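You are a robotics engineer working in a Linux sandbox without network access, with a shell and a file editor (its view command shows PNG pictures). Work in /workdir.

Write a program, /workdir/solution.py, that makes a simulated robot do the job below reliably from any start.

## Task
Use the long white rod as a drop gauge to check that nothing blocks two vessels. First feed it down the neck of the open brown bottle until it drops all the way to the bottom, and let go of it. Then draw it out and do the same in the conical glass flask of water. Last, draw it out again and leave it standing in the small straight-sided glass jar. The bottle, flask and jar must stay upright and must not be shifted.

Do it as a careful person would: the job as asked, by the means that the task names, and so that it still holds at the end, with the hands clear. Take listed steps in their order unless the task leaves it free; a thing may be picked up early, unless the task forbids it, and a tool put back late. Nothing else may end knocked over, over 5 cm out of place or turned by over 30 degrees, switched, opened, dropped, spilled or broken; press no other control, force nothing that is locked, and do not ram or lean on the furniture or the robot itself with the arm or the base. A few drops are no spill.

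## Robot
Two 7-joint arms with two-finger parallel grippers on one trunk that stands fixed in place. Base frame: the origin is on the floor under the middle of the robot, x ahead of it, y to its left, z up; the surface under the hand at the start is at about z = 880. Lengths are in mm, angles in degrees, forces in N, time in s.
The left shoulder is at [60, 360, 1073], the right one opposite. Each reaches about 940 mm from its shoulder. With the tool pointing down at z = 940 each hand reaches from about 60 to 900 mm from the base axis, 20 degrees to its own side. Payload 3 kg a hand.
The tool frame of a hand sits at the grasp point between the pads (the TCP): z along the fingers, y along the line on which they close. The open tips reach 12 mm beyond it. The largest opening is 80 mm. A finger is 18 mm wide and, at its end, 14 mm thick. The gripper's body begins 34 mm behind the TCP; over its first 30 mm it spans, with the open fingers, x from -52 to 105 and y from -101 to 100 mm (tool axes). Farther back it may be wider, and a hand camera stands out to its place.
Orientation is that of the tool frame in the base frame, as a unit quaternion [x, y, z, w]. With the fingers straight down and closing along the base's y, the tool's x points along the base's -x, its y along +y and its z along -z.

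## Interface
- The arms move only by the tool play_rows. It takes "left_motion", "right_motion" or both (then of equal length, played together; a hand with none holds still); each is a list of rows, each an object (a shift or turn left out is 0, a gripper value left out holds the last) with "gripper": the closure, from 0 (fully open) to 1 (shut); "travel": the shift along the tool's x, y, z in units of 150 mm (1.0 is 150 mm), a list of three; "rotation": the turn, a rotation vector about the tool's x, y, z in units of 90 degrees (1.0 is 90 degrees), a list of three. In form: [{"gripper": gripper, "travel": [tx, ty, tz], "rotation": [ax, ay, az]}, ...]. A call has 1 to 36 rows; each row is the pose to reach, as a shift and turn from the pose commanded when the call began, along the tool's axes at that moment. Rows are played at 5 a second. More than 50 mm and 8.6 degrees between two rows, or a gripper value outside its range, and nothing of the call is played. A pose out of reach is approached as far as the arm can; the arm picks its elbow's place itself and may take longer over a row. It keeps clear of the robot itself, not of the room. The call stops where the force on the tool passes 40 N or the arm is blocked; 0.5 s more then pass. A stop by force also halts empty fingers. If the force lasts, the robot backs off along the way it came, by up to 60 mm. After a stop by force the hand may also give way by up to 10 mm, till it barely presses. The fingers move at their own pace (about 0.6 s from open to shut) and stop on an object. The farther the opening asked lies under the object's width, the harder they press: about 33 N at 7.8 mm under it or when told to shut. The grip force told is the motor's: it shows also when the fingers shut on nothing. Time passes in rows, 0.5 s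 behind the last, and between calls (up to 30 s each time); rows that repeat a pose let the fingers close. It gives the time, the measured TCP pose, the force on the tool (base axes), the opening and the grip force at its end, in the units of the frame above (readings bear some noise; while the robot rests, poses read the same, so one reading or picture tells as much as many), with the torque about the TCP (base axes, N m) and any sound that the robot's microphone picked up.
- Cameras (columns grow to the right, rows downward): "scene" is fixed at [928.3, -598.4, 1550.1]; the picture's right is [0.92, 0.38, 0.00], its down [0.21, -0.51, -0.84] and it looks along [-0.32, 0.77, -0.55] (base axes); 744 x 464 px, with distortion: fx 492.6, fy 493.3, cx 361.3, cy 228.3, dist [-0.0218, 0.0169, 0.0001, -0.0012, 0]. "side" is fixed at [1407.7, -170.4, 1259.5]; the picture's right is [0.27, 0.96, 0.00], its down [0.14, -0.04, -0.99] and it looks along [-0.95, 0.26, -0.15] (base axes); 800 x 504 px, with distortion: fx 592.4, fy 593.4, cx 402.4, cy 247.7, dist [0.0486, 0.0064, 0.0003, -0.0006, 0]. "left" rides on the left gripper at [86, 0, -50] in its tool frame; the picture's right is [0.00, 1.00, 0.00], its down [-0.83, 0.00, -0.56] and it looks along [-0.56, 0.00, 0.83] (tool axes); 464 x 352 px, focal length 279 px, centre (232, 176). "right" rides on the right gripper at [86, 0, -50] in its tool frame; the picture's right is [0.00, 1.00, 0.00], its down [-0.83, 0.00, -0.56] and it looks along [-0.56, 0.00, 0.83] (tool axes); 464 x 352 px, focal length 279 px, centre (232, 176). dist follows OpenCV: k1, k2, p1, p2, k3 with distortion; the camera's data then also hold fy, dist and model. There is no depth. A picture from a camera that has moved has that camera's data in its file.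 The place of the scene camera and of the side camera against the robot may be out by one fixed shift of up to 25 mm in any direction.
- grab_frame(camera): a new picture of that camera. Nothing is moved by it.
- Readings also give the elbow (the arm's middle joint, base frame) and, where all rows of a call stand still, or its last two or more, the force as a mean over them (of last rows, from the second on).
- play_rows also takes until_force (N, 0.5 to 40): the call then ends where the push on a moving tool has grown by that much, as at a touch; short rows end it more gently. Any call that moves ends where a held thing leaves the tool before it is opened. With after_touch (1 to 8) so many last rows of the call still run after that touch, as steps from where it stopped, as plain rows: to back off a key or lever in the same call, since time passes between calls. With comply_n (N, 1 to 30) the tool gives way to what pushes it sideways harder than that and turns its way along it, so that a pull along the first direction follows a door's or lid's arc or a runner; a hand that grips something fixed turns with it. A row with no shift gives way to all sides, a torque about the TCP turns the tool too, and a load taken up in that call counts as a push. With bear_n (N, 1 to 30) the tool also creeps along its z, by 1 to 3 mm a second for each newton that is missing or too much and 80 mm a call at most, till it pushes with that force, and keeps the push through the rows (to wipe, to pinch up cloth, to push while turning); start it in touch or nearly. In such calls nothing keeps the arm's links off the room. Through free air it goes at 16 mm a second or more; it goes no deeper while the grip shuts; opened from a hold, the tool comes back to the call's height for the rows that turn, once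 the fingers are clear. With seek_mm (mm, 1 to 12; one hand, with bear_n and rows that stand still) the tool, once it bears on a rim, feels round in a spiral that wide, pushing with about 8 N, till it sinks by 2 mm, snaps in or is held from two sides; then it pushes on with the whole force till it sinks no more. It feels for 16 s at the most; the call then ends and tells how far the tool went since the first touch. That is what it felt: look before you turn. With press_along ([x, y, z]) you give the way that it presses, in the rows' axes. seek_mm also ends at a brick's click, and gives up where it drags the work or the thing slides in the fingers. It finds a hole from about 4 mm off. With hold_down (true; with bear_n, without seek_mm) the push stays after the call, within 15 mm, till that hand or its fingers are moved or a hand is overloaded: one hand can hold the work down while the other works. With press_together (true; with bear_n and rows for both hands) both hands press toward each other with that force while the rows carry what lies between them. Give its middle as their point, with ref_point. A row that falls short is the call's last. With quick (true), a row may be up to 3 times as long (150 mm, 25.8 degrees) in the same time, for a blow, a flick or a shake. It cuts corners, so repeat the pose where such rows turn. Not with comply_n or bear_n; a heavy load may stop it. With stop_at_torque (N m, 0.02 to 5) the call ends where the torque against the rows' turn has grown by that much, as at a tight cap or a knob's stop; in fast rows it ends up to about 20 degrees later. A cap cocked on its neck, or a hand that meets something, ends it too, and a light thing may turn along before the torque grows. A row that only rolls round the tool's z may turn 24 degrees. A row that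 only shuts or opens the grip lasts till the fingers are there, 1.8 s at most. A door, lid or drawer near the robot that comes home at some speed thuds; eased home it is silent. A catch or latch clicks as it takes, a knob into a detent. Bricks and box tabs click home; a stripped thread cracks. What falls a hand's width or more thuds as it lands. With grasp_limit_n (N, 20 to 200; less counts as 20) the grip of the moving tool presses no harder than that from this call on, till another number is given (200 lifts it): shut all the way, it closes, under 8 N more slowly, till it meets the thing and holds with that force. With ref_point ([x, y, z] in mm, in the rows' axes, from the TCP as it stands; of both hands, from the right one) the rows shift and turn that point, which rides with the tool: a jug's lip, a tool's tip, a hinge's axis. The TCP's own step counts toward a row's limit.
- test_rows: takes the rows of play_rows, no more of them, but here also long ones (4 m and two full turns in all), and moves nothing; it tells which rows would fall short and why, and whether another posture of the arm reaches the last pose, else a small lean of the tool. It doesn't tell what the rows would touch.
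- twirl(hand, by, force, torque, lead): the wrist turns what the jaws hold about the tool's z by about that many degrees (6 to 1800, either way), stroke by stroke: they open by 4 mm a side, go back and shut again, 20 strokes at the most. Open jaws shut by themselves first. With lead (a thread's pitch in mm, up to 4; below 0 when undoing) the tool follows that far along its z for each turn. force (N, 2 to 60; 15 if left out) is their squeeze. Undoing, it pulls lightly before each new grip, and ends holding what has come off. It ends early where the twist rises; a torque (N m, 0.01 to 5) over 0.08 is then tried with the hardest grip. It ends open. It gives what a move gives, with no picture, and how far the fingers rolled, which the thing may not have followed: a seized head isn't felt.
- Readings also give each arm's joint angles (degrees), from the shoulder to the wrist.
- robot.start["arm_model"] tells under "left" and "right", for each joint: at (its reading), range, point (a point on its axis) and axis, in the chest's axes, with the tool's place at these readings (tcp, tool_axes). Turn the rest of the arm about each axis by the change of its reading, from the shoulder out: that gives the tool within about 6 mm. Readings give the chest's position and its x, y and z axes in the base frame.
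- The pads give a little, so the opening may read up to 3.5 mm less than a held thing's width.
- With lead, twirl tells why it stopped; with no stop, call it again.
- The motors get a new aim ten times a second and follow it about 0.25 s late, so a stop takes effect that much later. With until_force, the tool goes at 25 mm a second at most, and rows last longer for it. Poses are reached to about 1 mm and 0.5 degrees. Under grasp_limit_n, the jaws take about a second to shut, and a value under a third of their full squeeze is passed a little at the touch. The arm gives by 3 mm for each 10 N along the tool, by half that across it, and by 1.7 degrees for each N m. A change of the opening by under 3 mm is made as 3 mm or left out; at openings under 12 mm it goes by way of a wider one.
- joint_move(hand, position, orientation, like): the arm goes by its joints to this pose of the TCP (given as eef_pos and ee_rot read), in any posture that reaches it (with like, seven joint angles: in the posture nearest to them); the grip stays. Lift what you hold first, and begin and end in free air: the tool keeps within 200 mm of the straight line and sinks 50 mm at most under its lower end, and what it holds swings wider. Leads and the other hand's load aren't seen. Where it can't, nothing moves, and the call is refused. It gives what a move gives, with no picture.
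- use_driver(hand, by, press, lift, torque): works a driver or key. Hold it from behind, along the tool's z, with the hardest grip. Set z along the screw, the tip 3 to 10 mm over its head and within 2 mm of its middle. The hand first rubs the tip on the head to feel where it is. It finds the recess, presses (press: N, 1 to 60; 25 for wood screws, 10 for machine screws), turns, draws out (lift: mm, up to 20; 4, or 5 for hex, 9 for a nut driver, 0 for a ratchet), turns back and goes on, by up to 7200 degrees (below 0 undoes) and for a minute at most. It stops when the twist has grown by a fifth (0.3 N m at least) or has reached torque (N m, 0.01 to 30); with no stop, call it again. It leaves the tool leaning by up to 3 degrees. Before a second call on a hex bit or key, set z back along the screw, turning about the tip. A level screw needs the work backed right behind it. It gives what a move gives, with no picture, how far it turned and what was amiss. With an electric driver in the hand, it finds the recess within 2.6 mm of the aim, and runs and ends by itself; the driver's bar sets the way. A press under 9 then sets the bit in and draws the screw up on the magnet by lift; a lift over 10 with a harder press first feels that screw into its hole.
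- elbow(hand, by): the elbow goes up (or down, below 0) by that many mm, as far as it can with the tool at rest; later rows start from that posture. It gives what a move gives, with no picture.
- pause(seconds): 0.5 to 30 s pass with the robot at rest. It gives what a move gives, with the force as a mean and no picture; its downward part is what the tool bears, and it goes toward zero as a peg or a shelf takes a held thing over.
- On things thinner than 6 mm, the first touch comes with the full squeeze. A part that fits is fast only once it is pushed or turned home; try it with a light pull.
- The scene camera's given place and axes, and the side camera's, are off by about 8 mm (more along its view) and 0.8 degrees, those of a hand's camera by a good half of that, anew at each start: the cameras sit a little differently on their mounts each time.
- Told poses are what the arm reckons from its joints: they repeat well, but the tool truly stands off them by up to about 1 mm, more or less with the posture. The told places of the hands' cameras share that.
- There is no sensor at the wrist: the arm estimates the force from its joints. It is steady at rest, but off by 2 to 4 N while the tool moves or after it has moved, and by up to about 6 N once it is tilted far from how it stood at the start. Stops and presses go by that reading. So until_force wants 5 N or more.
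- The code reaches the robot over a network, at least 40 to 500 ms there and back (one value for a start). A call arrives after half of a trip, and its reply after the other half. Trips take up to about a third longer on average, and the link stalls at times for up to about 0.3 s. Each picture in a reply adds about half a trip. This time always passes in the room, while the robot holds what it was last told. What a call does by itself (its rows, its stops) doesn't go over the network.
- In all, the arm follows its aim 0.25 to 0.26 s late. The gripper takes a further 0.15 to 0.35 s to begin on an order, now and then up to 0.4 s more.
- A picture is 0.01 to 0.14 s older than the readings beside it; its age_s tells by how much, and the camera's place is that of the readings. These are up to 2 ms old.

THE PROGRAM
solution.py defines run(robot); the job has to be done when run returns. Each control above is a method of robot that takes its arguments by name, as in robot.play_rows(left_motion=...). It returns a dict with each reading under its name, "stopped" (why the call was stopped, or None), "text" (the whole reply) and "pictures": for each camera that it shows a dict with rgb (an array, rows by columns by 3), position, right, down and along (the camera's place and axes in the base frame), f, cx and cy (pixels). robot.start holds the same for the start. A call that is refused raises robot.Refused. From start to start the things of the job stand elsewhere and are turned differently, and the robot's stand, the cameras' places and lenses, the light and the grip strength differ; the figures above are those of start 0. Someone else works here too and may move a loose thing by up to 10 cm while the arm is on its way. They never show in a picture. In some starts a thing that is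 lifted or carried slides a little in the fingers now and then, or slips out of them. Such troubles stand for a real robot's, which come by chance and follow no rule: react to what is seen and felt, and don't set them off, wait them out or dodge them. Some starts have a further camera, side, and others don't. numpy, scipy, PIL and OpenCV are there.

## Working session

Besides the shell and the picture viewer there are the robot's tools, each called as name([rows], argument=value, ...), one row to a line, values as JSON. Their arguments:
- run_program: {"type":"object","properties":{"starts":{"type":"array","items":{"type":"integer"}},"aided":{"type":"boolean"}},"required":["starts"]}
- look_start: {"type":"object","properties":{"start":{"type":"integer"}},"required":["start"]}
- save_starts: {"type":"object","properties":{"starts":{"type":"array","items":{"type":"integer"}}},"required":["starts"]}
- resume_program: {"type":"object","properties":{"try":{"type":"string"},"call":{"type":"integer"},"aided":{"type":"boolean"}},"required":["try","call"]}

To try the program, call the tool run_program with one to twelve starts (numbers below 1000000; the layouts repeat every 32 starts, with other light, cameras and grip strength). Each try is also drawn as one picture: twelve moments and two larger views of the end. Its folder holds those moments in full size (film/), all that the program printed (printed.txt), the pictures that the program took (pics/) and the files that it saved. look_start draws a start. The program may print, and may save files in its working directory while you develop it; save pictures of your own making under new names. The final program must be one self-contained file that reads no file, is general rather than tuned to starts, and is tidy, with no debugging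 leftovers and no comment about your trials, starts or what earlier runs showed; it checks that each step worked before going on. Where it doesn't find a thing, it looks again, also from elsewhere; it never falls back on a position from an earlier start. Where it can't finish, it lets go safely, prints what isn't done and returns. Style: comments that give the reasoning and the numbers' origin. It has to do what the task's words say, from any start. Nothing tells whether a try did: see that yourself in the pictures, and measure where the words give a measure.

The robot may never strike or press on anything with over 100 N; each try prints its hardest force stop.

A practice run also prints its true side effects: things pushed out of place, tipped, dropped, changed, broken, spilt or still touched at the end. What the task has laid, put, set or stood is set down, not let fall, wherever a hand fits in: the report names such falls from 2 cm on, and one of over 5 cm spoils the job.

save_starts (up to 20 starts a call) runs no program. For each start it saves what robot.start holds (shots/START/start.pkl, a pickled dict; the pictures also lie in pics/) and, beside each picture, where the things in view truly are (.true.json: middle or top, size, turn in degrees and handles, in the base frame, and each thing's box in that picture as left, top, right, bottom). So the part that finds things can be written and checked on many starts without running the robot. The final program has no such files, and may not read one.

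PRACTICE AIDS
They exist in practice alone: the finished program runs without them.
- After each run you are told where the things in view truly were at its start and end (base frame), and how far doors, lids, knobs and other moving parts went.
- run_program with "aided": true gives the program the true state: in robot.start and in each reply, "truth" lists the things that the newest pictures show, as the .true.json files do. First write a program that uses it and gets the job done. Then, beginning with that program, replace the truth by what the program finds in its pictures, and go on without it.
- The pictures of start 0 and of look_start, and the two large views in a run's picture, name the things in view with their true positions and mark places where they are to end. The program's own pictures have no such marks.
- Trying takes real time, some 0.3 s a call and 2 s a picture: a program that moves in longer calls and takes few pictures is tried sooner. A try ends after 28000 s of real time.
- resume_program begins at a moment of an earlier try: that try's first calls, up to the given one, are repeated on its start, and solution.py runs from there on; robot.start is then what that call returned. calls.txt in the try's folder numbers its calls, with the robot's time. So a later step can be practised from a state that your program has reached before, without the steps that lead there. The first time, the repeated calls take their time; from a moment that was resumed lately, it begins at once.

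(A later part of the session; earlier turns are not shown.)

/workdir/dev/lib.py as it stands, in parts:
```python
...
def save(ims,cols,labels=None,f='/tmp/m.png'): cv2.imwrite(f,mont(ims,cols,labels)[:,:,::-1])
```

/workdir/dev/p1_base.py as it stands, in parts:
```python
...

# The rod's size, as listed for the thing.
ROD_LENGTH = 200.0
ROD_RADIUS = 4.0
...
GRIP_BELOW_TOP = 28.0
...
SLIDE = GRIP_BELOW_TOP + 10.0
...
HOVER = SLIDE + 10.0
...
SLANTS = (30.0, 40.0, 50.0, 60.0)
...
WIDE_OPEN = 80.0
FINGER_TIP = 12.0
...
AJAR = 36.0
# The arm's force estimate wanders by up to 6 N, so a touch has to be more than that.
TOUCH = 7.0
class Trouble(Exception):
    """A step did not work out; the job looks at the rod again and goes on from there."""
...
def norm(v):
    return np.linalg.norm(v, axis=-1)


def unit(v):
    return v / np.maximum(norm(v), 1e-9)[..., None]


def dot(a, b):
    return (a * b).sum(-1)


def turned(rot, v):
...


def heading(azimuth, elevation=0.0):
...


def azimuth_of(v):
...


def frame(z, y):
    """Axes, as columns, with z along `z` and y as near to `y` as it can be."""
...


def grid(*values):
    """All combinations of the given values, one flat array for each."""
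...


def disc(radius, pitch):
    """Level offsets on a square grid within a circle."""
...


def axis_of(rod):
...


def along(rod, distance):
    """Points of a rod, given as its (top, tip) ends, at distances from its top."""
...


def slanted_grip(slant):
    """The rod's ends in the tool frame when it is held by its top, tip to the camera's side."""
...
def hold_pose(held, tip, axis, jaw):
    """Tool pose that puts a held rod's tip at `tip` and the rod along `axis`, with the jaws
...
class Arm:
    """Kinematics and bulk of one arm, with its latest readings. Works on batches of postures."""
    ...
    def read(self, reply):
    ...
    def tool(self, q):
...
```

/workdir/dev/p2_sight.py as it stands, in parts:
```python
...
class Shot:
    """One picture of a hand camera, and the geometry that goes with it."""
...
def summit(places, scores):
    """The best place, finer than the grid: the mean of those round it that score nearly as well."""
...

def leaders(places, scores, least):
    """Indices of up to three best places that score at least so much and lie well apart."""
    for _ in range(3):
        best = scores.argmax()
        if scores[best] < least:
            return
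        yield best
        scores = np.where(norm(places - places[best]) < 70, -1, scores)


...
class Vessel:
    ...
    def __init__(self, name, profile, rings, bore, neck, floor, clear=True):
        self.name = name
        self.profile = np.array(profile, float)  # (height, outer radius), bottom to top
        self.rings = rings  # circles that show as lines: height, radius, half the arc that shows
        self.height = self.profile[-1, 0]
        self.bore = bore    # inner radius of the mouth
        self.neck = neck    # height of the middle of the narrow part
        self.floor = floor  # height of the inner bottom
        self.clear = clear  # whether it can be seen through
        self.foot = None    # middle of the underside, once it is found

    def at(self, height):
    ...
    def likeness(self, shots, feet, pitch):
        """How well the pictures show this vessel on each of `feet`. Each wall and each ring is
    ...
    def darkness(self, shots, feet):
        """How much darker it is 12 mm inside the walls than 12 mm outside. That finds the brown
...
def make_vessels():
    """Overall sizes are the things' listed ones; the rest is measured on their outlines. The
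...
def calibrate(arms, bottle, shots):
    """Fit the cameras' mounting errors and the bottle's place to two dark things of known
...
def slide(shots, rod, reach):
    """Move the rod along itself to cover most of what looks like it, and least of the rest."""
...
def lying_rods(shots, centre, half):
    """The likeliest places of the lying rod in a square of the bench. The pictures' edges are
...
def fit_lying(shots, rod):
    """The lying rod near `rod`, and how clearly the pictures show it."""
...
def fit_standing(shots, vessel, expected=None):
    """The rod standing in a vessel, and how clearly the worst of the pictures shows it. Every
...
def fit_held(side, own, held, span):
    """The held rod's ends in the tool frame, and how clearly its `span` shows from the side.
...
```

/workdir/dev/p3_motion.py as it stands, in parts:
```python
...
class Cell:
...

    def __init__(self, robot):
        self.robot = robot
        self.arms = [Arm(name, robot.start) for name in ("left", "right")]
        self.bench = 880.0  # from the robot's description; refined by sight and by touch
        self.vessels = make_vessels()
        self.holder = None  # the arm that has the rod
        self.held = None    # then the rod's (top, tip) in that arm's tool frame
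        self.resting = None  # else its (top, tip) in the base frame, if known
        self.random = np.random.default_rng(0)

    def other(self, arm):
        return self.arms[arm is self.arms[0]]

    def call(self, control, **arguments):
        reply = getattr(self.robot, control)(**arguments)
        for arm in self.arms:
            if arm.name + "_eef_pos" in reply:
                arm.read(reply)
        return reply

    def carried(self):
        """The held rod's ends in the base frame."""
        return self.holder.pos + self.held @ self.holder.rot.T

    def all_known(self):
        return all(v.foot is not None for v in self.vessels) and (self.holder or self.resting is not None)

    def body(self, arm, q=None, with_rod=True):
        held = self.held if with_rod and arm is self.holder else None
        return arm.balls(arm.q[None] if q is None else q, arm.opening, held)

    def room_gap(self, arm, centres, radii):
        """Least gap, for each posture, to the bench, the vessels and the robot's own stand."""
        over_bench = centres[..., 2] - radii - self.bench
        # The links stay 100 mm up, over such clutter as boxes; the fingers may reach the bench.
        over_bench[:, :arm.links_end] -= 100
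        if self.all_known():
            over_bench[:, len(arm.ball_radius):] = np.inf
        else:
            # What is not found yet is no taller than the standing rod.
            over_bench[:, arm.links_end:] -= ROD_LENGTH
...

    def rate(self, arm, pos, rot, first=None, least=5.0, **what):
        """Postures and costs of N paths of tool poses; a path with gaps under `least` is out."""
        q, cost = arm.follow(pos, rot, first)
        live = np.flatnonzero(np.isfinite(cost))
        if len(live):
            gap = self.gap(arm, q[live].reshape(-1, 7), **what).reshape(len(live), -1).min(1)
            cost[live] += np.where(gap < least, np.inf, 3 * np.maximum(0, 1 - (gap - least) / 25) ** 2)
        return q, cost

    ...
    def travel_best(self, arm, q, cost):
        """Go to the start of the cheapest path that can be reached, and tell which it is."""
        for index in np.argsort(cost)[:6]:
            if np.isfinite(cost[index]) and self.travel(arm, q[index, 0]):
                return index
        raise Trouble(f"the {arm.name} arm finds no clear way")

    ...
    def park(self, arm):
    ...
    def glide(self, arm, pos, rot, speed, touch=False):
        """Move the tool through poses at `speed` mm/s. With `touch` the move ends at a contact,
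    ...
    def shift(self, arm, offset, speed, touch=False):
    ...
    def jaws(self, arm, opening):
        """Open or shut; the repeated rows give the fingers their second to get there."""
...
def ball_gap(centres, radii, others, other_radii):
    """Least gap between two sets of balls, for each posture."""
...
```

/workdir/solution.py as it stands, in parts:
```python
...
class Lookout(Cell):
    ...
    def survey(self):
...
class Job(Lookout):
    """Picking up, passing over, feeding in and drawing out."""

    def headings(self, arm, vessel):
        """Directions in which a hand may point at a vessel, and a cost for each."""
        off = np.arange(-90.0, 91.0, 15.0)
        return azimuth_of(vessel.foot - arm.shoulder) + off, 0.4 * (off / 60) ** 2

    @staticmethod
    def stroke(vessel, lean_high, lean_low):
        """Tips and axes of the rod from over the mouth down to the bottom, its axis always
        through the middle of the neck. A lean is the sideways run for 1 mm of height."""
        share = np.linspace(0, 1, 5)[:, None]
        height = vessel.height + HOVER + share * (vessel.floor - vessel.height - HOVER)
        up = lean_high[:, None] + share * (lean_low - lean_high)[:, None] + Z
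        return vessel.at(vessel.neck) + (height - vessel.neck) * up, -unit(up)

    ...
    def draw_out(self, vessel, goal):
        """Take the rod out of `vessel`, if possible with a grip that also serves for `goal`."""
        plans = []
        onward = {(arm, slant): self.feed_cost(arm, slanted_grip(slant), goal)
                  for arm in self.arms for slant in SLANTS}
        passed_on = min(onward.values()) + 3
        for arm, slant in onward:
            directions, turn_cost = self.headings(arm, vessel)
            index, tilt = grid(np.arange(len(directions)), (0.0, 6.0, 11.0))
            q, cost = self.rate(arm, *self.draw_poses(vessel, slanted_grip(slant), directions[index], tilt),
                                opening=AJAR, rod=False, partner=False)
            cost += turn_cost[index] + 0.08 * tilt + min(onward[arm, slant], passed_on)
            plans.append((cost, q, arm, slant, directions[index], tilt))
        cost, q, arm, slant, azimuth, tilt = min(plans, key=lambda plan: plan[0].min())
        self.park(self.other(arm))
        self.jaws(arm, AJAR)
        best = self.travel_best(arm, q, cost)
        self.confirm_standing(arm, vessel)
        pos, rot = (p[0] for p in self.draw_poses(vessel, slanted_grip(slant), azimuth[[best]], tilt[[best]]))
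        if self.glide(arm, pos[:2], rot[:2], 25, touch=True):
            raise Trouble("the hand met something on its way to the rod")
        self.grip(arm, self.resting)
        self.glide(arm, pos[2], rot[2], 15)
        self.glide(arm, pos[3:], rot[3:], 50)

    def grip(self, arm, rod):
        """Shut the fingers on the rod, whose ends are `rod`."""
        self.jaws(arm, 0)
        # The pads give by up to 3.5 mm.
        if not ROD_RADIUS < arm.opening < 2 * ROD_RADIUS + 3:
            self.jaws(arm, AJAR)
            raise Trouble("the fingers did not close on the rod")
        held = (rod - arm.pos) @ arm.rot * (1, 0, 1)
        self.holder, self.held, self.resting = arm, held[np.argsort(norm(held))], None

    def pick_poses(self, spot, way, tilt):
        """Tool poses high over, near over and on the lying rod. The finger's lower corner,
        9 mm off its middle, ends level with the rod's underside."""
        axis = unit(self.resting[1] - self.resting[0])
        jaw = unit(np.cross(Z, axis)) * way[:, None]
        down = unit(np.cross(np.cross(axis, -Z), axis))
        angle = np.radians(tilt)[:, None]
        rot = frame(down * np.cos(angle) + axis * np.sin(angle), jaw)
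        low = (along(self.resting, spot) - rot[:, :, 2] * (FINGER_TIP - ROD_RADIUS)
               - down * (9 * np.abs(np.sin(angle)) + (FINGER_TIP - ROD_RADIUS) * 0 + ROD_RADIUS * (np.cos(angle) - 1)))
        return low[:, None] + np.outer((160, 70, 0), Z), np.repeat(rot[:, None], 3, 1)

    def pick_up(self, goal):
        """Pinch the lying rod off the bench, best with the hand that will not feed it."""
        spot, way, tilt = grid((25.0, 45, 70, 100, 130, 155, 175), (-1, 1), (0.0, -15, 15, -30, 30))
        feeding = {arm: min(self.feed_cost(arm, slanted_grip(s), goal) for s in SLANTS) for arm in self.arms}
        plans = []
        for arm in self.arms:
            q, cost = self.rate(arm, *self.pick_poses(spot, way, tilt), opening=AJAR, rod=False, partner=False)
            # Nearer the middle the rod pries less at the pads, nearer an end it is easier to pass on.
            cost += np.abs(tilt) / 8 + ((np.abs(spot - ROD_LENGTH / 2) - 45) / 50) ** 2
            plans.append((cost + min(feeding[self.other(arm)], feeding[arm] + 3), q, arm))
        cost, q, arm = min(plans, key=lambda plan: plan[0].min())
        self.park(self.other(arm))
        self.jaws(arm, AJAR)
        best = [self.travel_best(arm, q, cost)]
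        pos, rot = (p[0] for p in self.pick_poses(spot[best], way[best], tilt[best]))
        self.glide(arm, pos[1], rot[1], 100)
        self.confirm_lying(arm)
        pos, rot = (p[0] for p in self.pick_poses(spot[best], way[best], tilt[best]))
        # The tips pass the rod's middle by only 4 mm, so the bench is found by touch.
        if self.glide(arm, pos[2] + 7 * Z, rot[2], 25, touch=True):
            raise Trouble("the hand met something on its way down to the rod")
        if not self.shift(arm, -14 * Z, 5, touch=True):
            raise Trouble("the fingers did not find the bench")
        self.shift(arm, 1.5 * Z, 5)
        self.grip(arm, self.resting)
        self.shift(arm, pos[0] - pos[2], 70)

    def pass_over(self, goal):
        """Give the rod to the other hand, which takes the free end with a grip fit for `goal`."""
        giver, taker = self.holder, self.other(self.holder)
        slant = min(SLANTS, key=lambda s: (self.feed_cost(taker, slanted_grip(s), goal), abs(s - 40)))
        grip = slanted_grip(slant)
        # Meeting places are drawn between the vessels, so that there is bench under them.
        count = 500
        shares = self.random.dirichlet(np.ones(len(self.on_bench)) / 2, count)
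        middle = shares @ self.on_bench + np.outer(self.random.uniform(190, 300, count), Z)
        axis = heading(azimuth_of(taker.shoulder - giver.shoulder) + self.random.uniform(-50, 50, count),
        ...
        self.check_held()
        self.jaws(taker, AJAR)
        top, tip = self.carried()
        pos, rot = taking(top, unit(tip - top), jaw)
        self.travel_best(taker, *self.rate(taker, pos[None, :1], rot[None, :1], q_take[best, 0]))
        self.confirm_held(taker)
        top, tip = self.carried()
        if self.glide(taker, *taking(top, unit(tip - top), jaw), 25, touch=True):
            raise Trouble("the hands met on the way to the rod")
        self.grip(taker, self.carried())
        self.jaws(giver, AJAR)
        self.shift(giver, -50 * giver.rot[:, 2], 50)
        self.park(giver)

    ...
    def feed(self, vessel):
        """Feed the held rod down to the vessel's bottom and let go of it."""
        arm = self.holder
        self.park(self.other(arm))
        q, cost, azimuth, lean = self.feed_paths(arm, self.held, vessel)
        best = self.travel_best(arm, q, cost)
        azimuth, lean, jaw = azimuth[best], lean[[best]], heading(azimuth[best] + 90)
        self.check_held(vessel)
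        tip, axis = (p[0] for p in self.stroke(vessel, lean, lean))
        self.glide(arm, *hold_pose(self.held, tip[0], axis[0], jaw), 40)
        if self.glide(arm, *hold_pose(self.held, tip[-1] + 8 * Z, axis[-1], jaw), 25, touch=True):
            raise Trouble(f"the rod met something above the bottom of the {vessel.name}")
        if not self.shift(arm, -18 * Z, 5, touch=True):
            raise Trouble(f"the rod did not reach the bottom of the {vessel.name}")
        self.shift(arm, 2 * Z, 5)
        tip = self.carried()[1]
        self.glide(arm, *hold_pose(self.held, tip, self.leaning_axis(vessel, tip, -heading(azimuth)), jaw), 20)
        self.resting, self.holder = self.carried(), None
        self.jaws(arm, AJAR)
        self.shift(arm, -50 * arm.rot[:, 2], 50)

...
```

```bash
cd /workdir/dev; export OMP_NUM_THREADS=1 OPENBLAS_NUM_THREADS=1; python - <<'E'
s=open('p2_sight.py').read()
s=s.replace('''        self.foot = None    # middle of the underside, once it is found
''','''        self.foot = None    # middle of the underside, as far as it is known
        self.sure = False   # whether close looks have borne that out
''')
s=s.replace('''def leaders(places, scores, least):
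    """Indices of up to three best places that score at least so much and lie well apart."""''','''def leaders(places, scores, least, apart=70):
    """Indices of up to three best places that score at least so much and lie well apart."""''').replace("places[best]) < 70, -1","places[best]) < apart, -1")
open('p2_sight.py','w').write(s)

s=open('p3_motion.py').read()
a=s.index('    def __init__(self, robot):'); b=s.index('    def rate(self')
s=s[:a]+'''    def __init__(self, robot):
        self.robot = robot
        self.arms = [Arm(name, robot.start) for name in ("left", "right")]
        self.vessels = make_vessels()
        self.holder = None   # the arm that has the rod
        self.held = None     # then the rod's (top, tip) in that arm's tool frame
        self.resting = None  # else its (top, tip) in the base frame, if known
        self.lost_at = None  # else where it was last
        self.setbacks = 0
        self.random = np.random.default_rng(0)

    def other(self, arm):
        return self.arms[arm is self.arms[0]]

    def free_arms(self):
        return [arm for arm in self.arms if arm is not self.holder]

    def placed(self):
        return [vessel for vessel in self.vessels if vessel.foot is not None]

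    def call(self, control, **arguments):
        reply = getattr(self.robot, control)(**arguments)
        for arm in self.arms:
            if arm.name + "_eef_pos" in reply:
                arm.read(reply)
        return reply

    def carried(self):
        """The held rod's ends in the base frame."""
        return self.holder.pos + self.held @ self.holder.rot.T

    def rod_missing(self):
        return self.holder is None and self.resting is None

    def lose_rod(self, why):
        """Give up the rod's place as known, and return the trouble to raise."""
        self.lost_at = (self.carried() if self.holder else self.resting).mean(0)
        self.holder = self.resting = None
        return Trouble(why)

    def body(self, arm, q=None, with_rod=True):
        held = self.held if with_rod and arm is self.holder else None
        return arm.balls(arm.q[None] if q is None else q, arm.opening, held)

    def vessel_gap(self, centres, radii):
        """Least gap of each set of balls to the vessels, taken as stacks of discs that are as
        wide as the vessel is at their lower faces."""
        gap = np.full(len(centres), np.inf)
        for vessel in self.placed():
            levels = np.linspace(4, vessel.height, 8)
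            widths = np.interp(levels[:-1], *vessel.profile.T) + 2
            offset = centres - vessel.foot
            aside = np.maximum(0, norm(offset[..., :2])[..., None] - widths)
            above = np.maximum(0, offset[..., 2:] - levels[1:])
            gap = np.minimum(gap, (np.hypot(aside, above).min(2) - radii).min(1))
        return gap

    def sag_gap(self, arm, q, held):
        """Least gap to the vessels of a rod that has slid to its very end in the fingers, as it
        points or swung down half or all of the way. No reading would tell of that."""
        pos, rot = arm.tool(q)
        rays = unit((rot @ axis_of(held))[:, None] - np.outer((0, 1, 20), Z))
        points = pos[:, None, None] + rays[:, :, None] * np.linspace(60, ROD_LENGTH + 3, 7)[:, None]
        return self.vessel_gap(points.reshape(len(q), -1, 3), 7)

    def gap(self, arm, q, opening=None, rod=True, partner=True):
        """Least gap of each posture to all that is known. `rod` and `partner` tell whether the
        rod and the other arm, as they are now, count."""
        held = self.held if rod and arm is self.holder else None
        centres, radii = arm.balls(q, arm.opening if opening is None else opening, held)
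        over_bench = centres[..., 2] - radii - BENCH
        # The links stay 100 mm up, over such clutter as boxes. The fingers may reach the bench,
        # but not while a vessel may stand anywhere.
        over_bench[:, :arm.links_end] -= 100
        if all(vessel.sure for vessel in self.vessels):
            over_bench[:, len(arm.ball_radius):] = np.inf
        else:
            over_bench[:, arm.links_end:] -= TALLEST
        # The mast between the shoulders, with its head, is 70 mm in radius.
        gaps = [over_bench.min(1), self.vessel_gap(centres, radii), (norm(centres[..., :2]) - radii).min(1) - 70]
        if partner:
            gaps.append(ball_gap(centres, radii, *self.body(self.other(arm), None, rod)) - 10)
        if held is not None:
            gaps.append(self.sag_gap(arm, q, held))
        if rod and self.resting is not None:
            gaps.append(ball_gap(centres, radii, along(self.resting, np.linspace(3, ROD_LENGTH - 3, 14))[None], 7))
        if self.rod_missing():
            # It may stand in any of the vessels, leaning to any side.
            gaps += [ball_gap(centres, radii, v.at(ROD_LENGTH - 30)[None, None], 2.5 * v.bore) for v in self.placed()]
        return np.min(gaps, 0)

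'''+s[b:]
s=s.replace('''        """Go to the start of the cheapest path that can be reached, and tell which it is."""
        for index in np.argsort(cost)[:6]:''','''        """Go to the start of the cheapest path that can be reached, and tell which it is. After
        setbacks chance has a say, so that the same thing is not tried over and over."""
        for index in np.argsort(cost + self.random.uniform(0, min(self.setbacks, 4), len(cost)))[:6]:''')
s=s.replace('''            self.holder = None
            raise Trouble("the rod slipped out of the fingers")''','''            raise self.lose_rod("the rod slipped out of the fingers")''')
open('p3_motion.py','w').write(s)

s=open('p1_base.py').read()
s=s.replace('''# The rod's size, as listed''','''# The bench's height, from the robot's description, and that of the tallest vessel on it.
BENCH = 880.0
TALLEST = 145.0
# The rod's size, as listed''')
open('p1_base.py','w').write(s)
E
cat > p4_look.py <<'E'


# ------------------------------------------------------------------ finding and checking

class Lookout(Cell):
    """Finding things with the hands' cameras, and checking that they are still there."""

    # Radius and azimuths of the spots that each hand looks at in a round of the survey.
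    ROUNDS = ((750, (48, 20, -8)), (900, (62, 34, 6)), (500, (60, 25, -15)))
    # Least scores of real things in close pictures. Those of bare bench and of clutter stay
    # well under them, those of the things lie at about twice as much.
    VESSEL_SEEN = 0.16
    ROD_SEEN = 0.3

    def __init__(self, robot):
        super().__init__(robot)
        self.calibrated = False

    def snap(self, arm):
        return Shot(arm, self.call("grab_frame", camera=arm.name)["pictures"][arm.name], self.other(arm))

    def look(self, arms, points, distance, wish, busy=None):
        """Bring one of the arms to a free view of the points, and take a picture. `wish` gives
        the cost of looking along an azimuth and down by an elevation. `busy` holds postures
        that the other arm is going to pass through."""
        target = (points.min(0) + points.max(0)) / 2
        azimuth, elevation, far, roll = grid(np.arange(0, 360, 15.0), (22.0, 34, 46, 60, 75),
                                             (1.0, 1.25, 1.6, 2.1, 2.8), (0.0, -50, 50))
        sight, right = heading(azimuth, -elevation), heading(azimuth + 90)
        eye = target - (distance * far)[:, None] * sight
        axes = frame(sight, turned(np.stack([np.cross(sight, right), right], -1), heading(roll)[:, :2]))

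        def hidden(centres, radii):
            rays, balls = points - eye[:, None], centres - eye[:, None]
            reach = rays @ balls.transpose(0, 2, 1)
            share = np.clip(reach / dot(rays, rays)[..., None], 0, 1)
            square = dot(balls, balls)[:, None] - 2 * share * reach + share ** 2 * dot(rays, rays)[..., None]
            return (square < radii ** 2).any(2).mean(1)

        view_cost = wish(azimuth, elevation) + 2.5 * (far - 1) + np.abs(roll) / 150
        for vessel in self.placed():
            if norm((vessel.foot - target)[:2]) > 50:
                view_cost += (3 if vessel.clear else 6) * hidden(vessel.at(np.array([35.0, 70, 110])), 45)
        plans = []
        for arm in arms:
            rot = axes @ arm.camera_axes.T
            pos = eye - rot @ arm.camera_at
            centres, radii = self.body(self.other(arm), busy, with_rod=False)
            cost = view_cost + 8 * hidden(centres[:, :-4].reshape(-1, 3), np.tile(radii[:-4], len(centres)))
            # The fingers stay over the vessels, and the wrist within the arm's length.
            cost[(pos[:, 2] < BENCH + TALLEST + 40) | (norm(pos - 207 * rot[:, :, 2] - arm.shoulder) > 800)] = np.inf
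            few = np.argsort(cost)[:250]
            q, strain = self.rate(arm, pos[few, None], rot[few, None], least=25, opening=WIDE_OPEN)
            room = ball_gap(*arm.balls(q[:, 0], WIDE_OPEN), centres.reshape(1, -1, 3), np.tile(radii, len(centres)))
            plans.append((np.where(room > 25, cost[few] + strain + norm(q[:, 0] - arm.q) / 200, np.inf), q, arm))
        cost, q, arm = min(plans, key=lambda plan: plan[0].min())
        self.travel_best(arm, q, cost)
        if arm.opening < WIDE_OPEN - 5:
            self.jaws(arm, WIDE_OPEN)
        return self.snap(arm)

    def look_twice(self, points, distance):
        """Two pictures from well above, so that the bench is the background, and from two sides."""
        first = self.look(self.free_arms(), points, distance, lambda az, el: ((el - 48) / 15) ** 2)
        before = azimuth_of(points.mean(0) - first.eye)
        return [first, self.look(self.free_arms(), points, distance,
                                 lambda az, el: ((el - 48) / 15) ** 2 + 6 * heading(az - before)[:, 0] ** 2)]

    def watch(self, arm, vessel, path):
        """Put the other hand's camera beside a hand that is about to work over a vessel. The rod
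        can only turn in the plane of the pads, so the view should be square to that."""
        jaw = arm.rot[:, 1]
        return self.look([self.other(arm)], vessel.at(np.array([0, 0.5, 1, 1.4, 2]) * vessel.height), 360,
                         lambda az, el: 6 * (1 - (heading(az) @ jaw) ** 2) + ((el - 36) / 14) ** 2, path)

    # ---- checks

    def recheck(self, vessel, shots):
        """Make sure that the vessel stands where it did, and follow what little it seems off."""
        offsets = disc(18, 1)
        scores = vessel.likeness(shots, vessel.foot + offsets, 0.7)
        # One picture tells the distance of a vessel to no better than 6 mm.
        if scores.max() < self.VESSEL_SEEN or norm(offsets[scores.argmax()]) > 8:
            vessel.sure = False
            raise Trouble(f"the {vessel.name} is not seen in its place")
        vessel.foot = vessel.foot + summit(offsets, scores - 0.002 * dot(offsets, offsets))

    def see_held(self, side, length=ROD_LENGTH):
        """Measure the rod in the fingers, on so much of its length, and tell whether it was seen."""
        held, score = fit_held(side, self.snap(self.holder), self.held, (0, length))
        if score > self.ROD_SEEN:
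            self.held = held
        return score > self.ROD_SEEN

    def see_standing(self, vessel, shots):
        """Measure the rod in a vessel, and tell whether it was seen there."""
        rod, score = fit_standing(shots, vessel, self.resting)
        if score > self.ROD_SEEN:
            self.resting = rod
        return score > self.ROD_SEEN

    # ---- searches

    def apart(self, vessel, feet):
        """Which of the places are not taken by another vessel."""
        return np.all([(other is vessel) | (norm(feet - other.foot) > 60) for other in self.placed()], 0)

    def locate(self, vessel):
        """Look closely for a vessel, as far round its place as anyone may have moved it. Returns
        the pictures that settled it; if there are none, its place is unknown."""
        for _ in range(2):
            shots, guess = self.look_twice(vessel.at(np.array([0, 0.5, 1]) * vessel.height), 320), vessel.foot
            feet = guess + disc(130, 2)
            feet = feet[self.apart(vessel, feet)]
            feet = np.vstack([feet[i] + disc(5, 0.5) for i in leaders(feet, vessel.likeness(shots, feet, 2), -1, 12)])
            scores = vessel.likeness(shots, feet, 0.5)
            if scores.max() < self.VESSEL_SEEN:
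                break
            vessel.foot = summit(feet, scores)
            if norm(vessel.foot - guess) < 30:
                vessel.sure = True
                return shots
        vessel.foot, vessel.sure = None, False
        return []

    def find_vessel(self, vessel, shots):
        """Search the survey's pictures for a vessel, and look closely at the likeliest places."""
        pitch = 5 if vessel.clear else 8
        feet = disc(1150, pitch) + BENCH * Z
        feet = feet[(feet[:, 0] > 100) & self.apart(vessel, feet)]
        scores, least = (vessel.likeness(shots, feet, pitch), 0.07) if vessel.clear else (vessel.darkness(shots, feet), 0.35)
        for best in leaders(feet, scores, least):
            vessel.foot = feet[best]
            if not self.calibrated:
                calibrate(self.arms, vessel, shots)
            close = self.locate(vessel)
            if close:
                if not self.calibrated:
                    calibrate(self.arms, vessel, shots + close)
                self.calibrated = True
                return

    def find_rod(self, shots, centre, half):
        """Search pictures for the lying rod and look closely; failing that, look into the vessels."""
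        for guess in lying_rods(shots, centre, half):
            close = self.look_twice(along(guess, (0, 100, 200)), 330)
            for rod in lying_rods(close, guess.mean(0) - ROD_RADIUS * Z, 240)[:1]:
                rod, score = fit_lying(close, rod)
                # Lying, it has no clutter behind it and shows more clearly.
                if score > 1.5 * self.ROD_SEEN:
                    self.resting = rod
                    return
        for vessel in sorted(self.placed(), key=lambda v: norm(v.foot - centre)):
            close = self.locate(vessel)
            if close and self.see_standing(vessel, close):
                return

    def missing(self):
        return [v.name for v in self.vessels if not v.sure] + ["rod"] * self.rod_missing()

    def find_missing(self):
        """Look for whatever is not known: first where it was, then all over the bench."""
        for vessel in self.placed():
            if not vessel.sure:
                self.locate(vessel)
        if self.rod_missing() and self.lost_at is not None:
            centre = self.lost_at * (1, 1, 0) + BENCH * Z
            self.find_rod(self.look_twice(centre + disc(150, 150), 500), centre, 360)
        shots = []
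        for radius, azimuths in self.ROUNDS:
            if not self.missing():
                return
            for azimuth, arm in itertools.product(azimuths, self.free_arms()):
                spot = radius * heading(arm.outward * azimuth) + BENCH * Z
                shots.append(self.look([arm], spot + disc(200, 200), 560, lambda az, el: ((el - 55) / 15) ** 2))
            # The bottle comes first: the faint glass can only be matched with calibrated cameras.
            for vessel in self.vessels:
                if not vessel.sure and (self.calibrated or not vessel.clear):
                    self.find_vessel(vessel, shots)
            if self.rod_missing() and self.calibrated:
                self.find_rod(shots, 300 * X + BENCH * Z, 950)
        if self.missing():
            raise Trouble("not found: " + ", ".join(self.missing()))
E
cat > p5_job.py <<'E'


# ------------------------------------------------------------------------------- the job

class Job(Lookout):
    """Picking up, passing over, feeding in and drawing out."""

    # Setbacks to put up with at each vessel.
    PATIENCE = 8

    def __init__(self, robot):
        super().__init__(robot)
        self.home = None    # where the rod was picked up: bench that is known to be free
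        self.fed_to = None  # the vessel on whose bottom the rod was let go

    def container(self):
        """The vessel in which the rod stands, if it does."""
        if self.resting is not None and self.resting[0, 2] > BENCH + ROD_LENGTH / 2:
            return min(self.vessels, key=lambda v: norm(v.foot - self.resting[1]))
        return None

    def grip(self, arm, rod):
        """Shut the fingers on the rod, whose ends are `rod`."""
        self.jaws(arm, 0)
        # The pads give by up to 3.5 mm.
        if not ROD_RADIUS < arm.opening < 2 * ROD_RADIUS + 3:
            self.jaws(arm, AJAR)
            why = "the fingers did not close on the rod"
            raise Trouble(why) if self.holder else self.lose_rod(why)
        held = (rod - arm.pos) @ arm.rot * (1, 0, 1)
        self.holder, self.held = arm, held[np.argsort(norm(held))]
        self.resting = self.fed_to = None

    def let_go(self, arm):
        self.jaws(arm, AJAR)
        self.shift(arm, -BACK_OFF * arm.rot[:, 2], 50)

    # ---- off the bench

    def pick_poses(self, spot, way, tilt):
        """Tool poses high over, near over and on the lying rod. The finger's lower corner,
        9 mm off its middle, ends level with the rod's underside."""
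        axis = axis_of(self.resting)
        cos, sin, _ = heading(tilt).T[..., None]
        rot = frame(sin * axis - cos * Z, np.cross(Z, axis) * way[:, None])
        low = (along(self.resting, spot) - rot[:, :, 2] * (FINGER_TIP - ROD_RADIUS)
               + (9 * np.abs(sin) - ROD_RADIUS * (1 - cos)) * Z)
        return low[:, None] + np.outer((TALLEST + 40, 70, 0), Z), np.repeat(rot[:, None], 3, 1)

    def pick_up(self, goal):
        """Pinch the lying rod off the bench, best with the hand that will not feed it."""
        spot, way, tilt = grid((15.0, 30, 50, 70, 100, 130, 150, 170, 185), (-1, 1), (0.0, -15, 15, -30, 30, -42, 42))
        feeding = {arm: self.best_slant(arm, goal)[0] for arm in self.arms}
        plans = []
        for arm in self.arms:
            q, cost = self.rate(arm, *self.pick_poses(spot, way, tilt), opening=AJAR, rod=False, partner=False)
            # Nearer the middle the rod pries less at the pads, nearer an end it is easier to pass on.
            cost += np.abs(tilt) / 8 + ((np.abs(spot - ROD_LENGTH / 2) - 45) / 40) ** 2
            plans.append((cost + min(feeding[self.other(arm)], feeding[arm] + 3), q, arm))
        cost, q, arm = min(plans, key=lambda plan: plan[0].min())
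        self.park(self.other(arm))
        self.jaws(arm, AJAR)
        best = [self.travel_best(arm, q, cost)]
        pos, rot = (p[0] for p in self.pick_poses(spot[best], way[best], tilt[best]))
        if self.glide(arm, pos[1], rot[1], 25, touch=True):
            for vessel in self.vessels:
                vessel.sure = False
            raise Trouble("the hand met something high over the rod")
        rod, score = fit_lying([self.snap(arm)], self.resting)
        if score < 1.5 * self.ROD_SEEN:
            raise self.lose_rod("the rod is no longer where it lay")
        self.resting = rod
        pos, rot = (p[0] for p in self.pick_poses(spot[best], way[best], tilt[best]))
        # The tips pass the rod's middle by only 4 mm, so the bench is found by touch.
        if self.glide(arm, pos[2] + 7 * Z, rot[2], 25, touch=True):
            raise self.lose_rod("the hand met something on its way down to the rod")
        if not self.shift(arm, -14 * Z, 5, touch=True):
            raise self.lose_rod("the fingers did not find the bench")
        self.shift(arm, 1.5 * Z, 5)
        self.grip(arm, rod)
        if self.home is None:
            self.home = rod
        self.shift(arm, pos[0] - pos[2], 70)

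    # ---- from hand to hand

    def grip_suits(self, vessel):
        """Whether the holder can feed the rod as it has it now: by its end, well between the
        pads, at a slant, and with no much better offer from the other hand."""
        axis = axis_of(self.held)
        if not (15 < np.degrees(np.arctan2(axis[0], axis[2])) < 72 and -self.held[0] @ axis < GRIP_BELOW_TOP + 8
                and norm(np.cross(self.held[0], axis)) < 7):
            return False
        own = self.feed_paths(self.holder, self.held, vessel)[1].min()
        return own < self.best_slant(self.other(self.holder), vessel)[0] + 5

    def meeting(self, giver, taker, grip):
        """Draw places and ways for the hands to meet. Returns for each the giver's and the
        taker's postures, the line on which the taker's jaws close, and the cost."""
        count = 600
        # The places lie between the things, so that there is bench under them.
        corners = np.vstack([self.home] + [vessel.foot for vessel in self.vessels])
        middle = self.random.dirichlet(np.ones(len(corners)) / 2, count) @ corners
        middle[:, 2] = BENCH + self.random.uniform(190, 380, count)
        axis = heading(azimuth_of(taker.shoulder - giver.shoulder) + self.random.uniform(-50, 50, count),
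                       self.random.uniform(-25, 25, count))

        def best_roll(arm, held, way):
            """Of three rolls round the rod the best: postures short of the rod and on it."""
            jaw = unit(np.cross(axis, self.random.normal(size=(3, count, 3)))).reshape(-1, 3)
            pos, rot = hold_pose(held, np.tile(middle + way * ROD_LENGTH / 2, (3, 1)), np.tile(way, (3, 1)), jaw)
            q, cost = self.rate(arm, np.stack([pos - BACK_OFF * rot[..., 2], pos], 1), np.stack([rot, rot], 1),
                                opening=AJAR, rod=False, partner=False)
            cost[self.sag_gap(arm, q[:, 1], held) < 10] = np.inf
            pick = cost.reshape(3, count).argmin(0) * count + np.arange(count)
            return q[pick], cost[pick], jaw[pick]

        q_give, give_cost, _ = best_roll(giver, self.held, axis)
        q_take, take_cost, jaw = best_roll(taker, grip, -axis)
        apart = np.min([ball_gap(*giver.balls(q_give[:, i], AJAR), *taker.balls(q_take[:, k], AJAR))
                        for i, k in ((1, 0), (1, 1), (0, 1))], 0)
        cost = give_cost + take_cost + np.where(apart < 20, np.inf, np.maximum(0, 1 - apart / 70))
        return q_give[:, 1:], q_take[:, 0], jaw, cost + (middle[:, 2] - BENCH) / 100

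    def pass_over(self, goal):
        """Give the rod to the other hand, which takes the free end with a grip fit for `goal`."""
        giver, taker = self.holder, self.other(self.holder)
        grip = slanted_grip(self.best_slant(taker, goal)[1])
        q_give, q_take, jaw, cost = self.meeting(giver, taker, grip)
        self.park(taker)
        best = self.travel_best(giver, q_give, cost)
        side = self.look([taker], along(self.carried(), (0, 70, 135, 200)), 270,
                         lambda az, el: 5 * (1 - (heading(az, -el) @ giver.rot[:, 1]) ** 2) + ((el - 50) / 25) ** 2)
        if not self.see_held(side):
            raise Trouble("the held rod is not seen")
        self.held = (slide([side], self.carried(), 60) - giver.pos) @ giver.rot
        top, tip = self.carried()
        pos, rot = hold_pose(grip, top, unit(top - tip), jaw[best])
        pos, rot = np.array([pos - BACK_OFF * rot[:, 2], pos]), np.array([rot, rot])
        q, cost = self.rate(taker, pos[None], rot[None], q_take[best], least=0, opening=AJAR, rod=False)
        if not np.isfinite(cost[0]):
            self.held = self.held[np.argsort(norm(self.held))]
            raise Trouble("the rod has moved in the fingers")
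        self.jaws(taker, AJAR)
        self.travel_best(taker, q, cost)
        if self.glide(taker, pos, rot, 25, touch=True):
            raise Trouble("the hands met on the way to the rod")
        self.grip(taker, self.carried())
        self.let_go(giver)
        self.park(giver)

    # ---- into a vessel

    @staticmethod
    def approaches(arm, vessel, tilts):
        """Directions in which a hand may point at a vessel, leans of the rod toward the hand
        (as sideways run for 1 mm of height), and costs. A lean gains reach, but it narrows the
        neck, and a leaning rod that comes loose swings upright."""
        off, tilt = grid(np.arange(-90.0, 91.0, 15.0), tilts)
        azimuth = azimuth_of(vessel.foot - arm.shoulder) + off
        return azimuth, -heading(azimuth) * np.tan(np.radians(tilt))[:, None], 0.4 * (off / 60) ** 2 + 0.25 * tilt

    @staticmethod
    def stroke(vessel, lean_high, lean_low):
        """Tips and axes of the rod from over the mouth down to the bottom, its axis always
        through the middle of the neck."""
        share = np.linspace(0, 1, 5)[:, None]
        height = vessel.height + HOVER + share * (vessel.floor - vessel.height - HOVER)
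        up = lean_high[:, None] + share * (lean_low - lean_high)[:, None] + Z
        return vessel.at(vessel.neck) + (height - vessel.neck) * up, -unit(up)

    @staticmethod
    def leaning_axis(vessel, tip, azimuth):
        """Axis of a rod that stands on `tip` and leans toward the hand to within 3.5 mm of the
        rim, so that it has next to no way to fall, and falls to a known side."""
        return unit(tip - vessel.at(vessel.height) + (vessel.bore - ROD_RADIUS - 3.5) * heading(azimuth))

    def feed_poses(self, held, vessel, azimuth, lean):
        """Tool poses down the stroke, with the rod leant, and with the hand drawn back."""
        tip, axis = self.stroke(vessel, lean, lean)
        last = self.leaning_axis(vessel, tip[:, -1], azimuth)[:, None]
        pos, rot = hold_pose(held, tip[:, [0, 1, 2, 3, 4, 4, 4]], np.hstack([axis, last, last]), heading(azimuth + 90)[:, None])
        pos[:, -1] -= BACK_OFF * rot[:, -1, :, 2]
        return pos, rot

    def feed_paths(self, arm, held, vessel):
        """Ways to feed the rod in: postures, costs, directions and leans."""
        azimuth, lean, cost = self.approaches(arm, vessel, (0.0, 4.0, 8.0, 11.0))
        q, strain = self.rate(arm, *self.feed_poses(held, vessel, azimuth, lean), opening=AJAR, rod=False, partner=False)
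        # The other hand has to watch from the side, which is easier if it comes from there.
        across = heading(azimuth - azimuth_of(vessel.foot - self.other(arm).shoulder))[:, 0]
        return q, cost + strain + across ** 2, azimuth, lean

    def best_slant(self, arm, vessel):
        """The least cost at which an arm can feed a vessel, and the slant for it."""
        return min((self.feed_paths(arm, slanted_grip(s), vessel)[1].min() + abs(s - 42) / 60, s) for s in SLANTS)

    def feed(self, vessel):
        """Feed the held rod down to the vessel's bottom and let go of it."""
        arm = self.holder
        self.park(self.other(arm))
        q, cost, azimuth, lean = self.feed_paths(arm, self.held, vessel)
        best = [self.travel_best(arm, q, cost)]
        azimuth, lean = azimuth[best], lean[best]
        side = self.watch(arm, vessel, q[best[0], ::2])
        for _ in range(4):
            self.recheck(vessel, [side])
            if not self.see_held(side):
                raise Trouble("the held rod is not seen")
            pos, rot = (p[0] for p in self.feed_poses(self.held, vessel, azimuth, lean))
            # How far the rod is off its line, at both ends; the neck leaves 10 mm of room.
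            off = norm((self.carried() - pos[0] - self.held @ rot[0].T)[:, :2]).max()
            if off < 3:
                break
            if not np.isfinite(self.rate(arm, pos[None], rot[None], arm.q, least=0, opening=AJAR, rod=False)[1][0]):
                raise Trouble("the rod has turned in the fingers")
            self.glide(arm, pos[0], rot[0], 40)
            side = self.snap(side.arm)
        else:
            raise Trouble(f"the rod does not come to rest over the {vessel.name}")
        # Briskly as far as a rod that has slid is still off the bottom, then gently.
        down = unit(pos[4] - pos[0])
        if self.glide(arm, [pos[0], pos[4] - (SLIDE + 6) * down], rot[:2], 25, touch=True):
            vessel.sure = False
            raise Trouble(f"the rod met something above the bottom of the {vessel.name}")
        if not self.glide(arm, pos[4] + 14 * down, rot[4], 8, touch=True):
            raise Trouble(f"the rod did not reach the bottom of the {vessel.name}")
        # The tip is on the bottom now, which tells how far the rod has slid.
        self.held = self.held + axis_of(self.held) * (vessel.at(vessel.floor) - self.carried()[1]) @ down
        self.shift(arm, -1.5 * down, 5)
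        tip = self.carried()[1]
        self.glide(arm, *hold_pose(self.held, tip, self.leaning_axis(vessel, tip, azimuth[0]), heading(azimuth[0] + 90)), 20)
        self.resting, self.holder, self.fed_to = self.carried(), None, vessel
        self.let_go(arm)
        if not self.see_standing(vessel, [self.snap(side.arm), self.snap(arm)]):
            raise self.lose_rod(f"the rod is not seen in the {vessel.name}")

    # ---- out of a vessel

    def draw_poses(self, rod, held, vessel, azimuth, lean):
        """Tool poses short of the standing rod, on it, with it clear of the bottom and the rim,
        and up the stroke."""
        centred = (vessel.at(vessel.neck) - rod[1]) * (1, 1, 0) / (vessel.neck - vessel.floor)
        tip, axis = (p[:, [4, 4, 4, 3, 2, 1, 0]] for p in self.stroke(vessel, lean, np.broadcast_to(centred, lean.shape)))
        tip[:, :2], axis[:, :2] = rod[1], axis_of(rod)
        tip[:, 2] += 4 * Z
        pos, rot = hold_pose(held, tip, axis, heading(azimuth + 90)[:, None])
        pos[:, 0] -= BACK_OFF * rot[:, 0, :, 2]
        return pos, rot

    def draw_out(self, vessel, goal):
        """Take the rod out of `vessel`, if possible with a grip that also serves for `goal`."""
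        onward = {(arm, slant): self.feed_paths(arm, slanted_grip(slant), goal)[1].min()
                  for arm in self.arms for slant in SLANTS}
        passed_on = min(onward.values()) + 4
        plans = []
        for arm, slant in onward:
            azimuth, lean, cost = self.approaches(arm, vessel, (0.0, 4.0, 8.0, 11.0))
            q, strain = self.rate(arm, *self.draw_poses(self.resting, slanted_grip(slant), vessel, azimuth, lean),
                                  opening=AJAR, rod=False, partner=False)
            across = heading(azimuth - azimuth_of(vessel.foot - self.other(arm).shoulder))[:, 0]
            plans.append((cost + strain + across ** 2 + min(onward[arm, slant], passed_on), q, arm, slant, azimuth, lean))
        cost, q, arm, slant, azimuth, lean = min(plans, key=lambda plan: plan[0].min())
        self.park(self.other(arm))
        self.jaws(arm, AJAR)
        best = [self.travel_best(arm, q, cost)]
        side, own = self.watch(arm, vessel, q[best[0], ::2]), self.snap(arm)
        if not self.see_standing(vessel, [side, own]):
            vessel.sure = False
            raise self.lose_rod(f"the rod is not seen in the {vessel.name}")
        self.recheck(vessel, [side])
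        rod = self.resting
        pos, rot = (p[0] for p in self.draw_poses(rod, slanted_grip(slant), vessel, azimuth[best], lean[best]))
        if self.glide(arm, pos[:2], rot[:2], 25, touch=True):
            vessel.sure = False
            raise self.lose_rod("the hand met something on its way to the rod")
        self.grip(arm, rod)
        self.glide(arm, pos[2], rot[2], 15)
        self.glide(arm, pos[3:5], rot[3:5], 40)
        # With two thirds of the rod out, its angle can be checked before the tip comes to the neck.
        self.see_held(self.snap(side.arm), 2 / 3 * ROD_LENGTH)
        pos, rot = (p[0] for p in self.draw_poses(rod, self.held, vessel, azimuth[best], lean[best]))
        self.glide(arm, pos[4:], rot[4:], 40)

    # ---- the whole, and what to do when it goes wrong

    def gauge(self, vessel):
        """From whatever state things are in, have the rod let go on the vessel's bottom."""
        self.find_missing()
        if self.fed_to is vessel is self.container():
            return
        if self.container():
            self.draw_out(self.container(), vessel)
        elif self.holder is None:
            self.pick_up(vessel)
        # A second pass brings it back to the first hand.
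        for _ in range(2):
            if not self.grip_suits(vessel):
                self.pass_over(vessel)
        self.feed(vessel)

    def back_off(self):
        """Draw the hands out of close quarters the way they came, and the free ones away."""
        for arm in self.free_arms():
            if self.gap(arm, arm.q[None])[0] < 20:
                self.let_go(arm)
        if self.holder:
            up = -axis_of(self.carried())
            rise = BENCH + TALLEST + HOVER - self.carried()[1, 2]
            if rise > 5:
                self.shift(self.holder, rise * (up / up[2] if up[2] > 0.8 else Z), 40)
        for arm in self.free_arms():
            self.park(arm)

    def lay_down(self):
        """Lay the held rod back where it came from, tip first so that it is felt to arrive."""
        arm = self.holder
        for vessel in self.vessels:
            vessel.sure = True  # those that were not found do not stand on that spot
        azimuth, way = grid(np.arange(0, 360, 15.0), (-90, 90))
        tip = (self.home.mean(0) + heading(azimuth) * ROD_LENGTH / 2)[:, None] + np.outer((TALLEST + 60, 100, 30), Z)
        pos, rot = hold_pose(self.held, tip, heading(azimuth, -5)[:, None], heading(azimuth + way)[:, None])
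        best = self.travel_best(arm, *self.rate(arm, pos, np.repeat(rot, 3, 1)))
        if self.glide(arm, pos[best, 2], rot[best, 0], 25, touch=True) or not self.shift(arm, -40 * Z, 8, touch=True):
            raise Trouble("the bench is not free")
        self.resting, self.holder = self.carried(), None
        self.let_go(arm)

    def attempt(self, step, *arguments):
        """Try a step until it works or patience runs out, and tell whether it worked."""
        for self.setbacks in range(self.PATIENCE):
            try:
                if self.setbacks:
                    self.back_off()
                step(*arguments)
                return True
            except (Trouble, self.robot.Refused) as trouble:
                print(f"Setback: {trouble}.")
        return False

    def finish(self):
        """Leave the hands empty and clear of everything."""
        self.back_off()
        if self.holder:
            self.lay_down()
            self.back_off()


def run(robot):
    job = Job(robot)
    for index, vessel in enumerate(job.vessels):
        if not job.attempt(job.gauge, vessel):
            print("Not done: the rod has not been stood in the " + ", the ".join(v.name for v in job.vessels[index:]) + ".")
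            break
        print(f"The rod went down to the bottom of the {vessel.name} and stands there.")
    if not job.attempt(job.finish):
        print("Not done: the hands are not clear" + (", and the rod is still held." if job.holder else "."))
E
python - <<'E'
s=open('p1_base.py').read()
s=s.replace('''# The arm's force estimate''','''# How far a hand stands back from the rod before it takes it and after it has let go.
BACK_OFF = 50.0
# The arm's force estimate''')
open('p1_base.py','w').write(s)
E
cat > dev_tail.py <<'E'


_run = run


def run(robot):
    import sys, traceback
    sys.path.insert(0, '/workdir/dev')
    import rec as _rec, importlib
    importlib.reload(_rec)
    r = _rec.Rec(robot)
    r.hook(globals())
    try:
        _run(r)
    except Exception:
        print(traceback.format_exc()[-900:])
    r.save()
E
cat > build.sh <<'E'
#!/bin/bash
cd /workdir/dev
cat p1_base.py p2_sight.py p3_motion.py p4_look.py p5_job.py > final.py
if [ "$1" = final ]; then cp final.py ../solution.py; else cat final.py dev_tail.py > ../solution.py; fi
E
chmod +x build.sh; ./build.sh; wc final.py
```

```text
 1409  9701 74641 final.py
```

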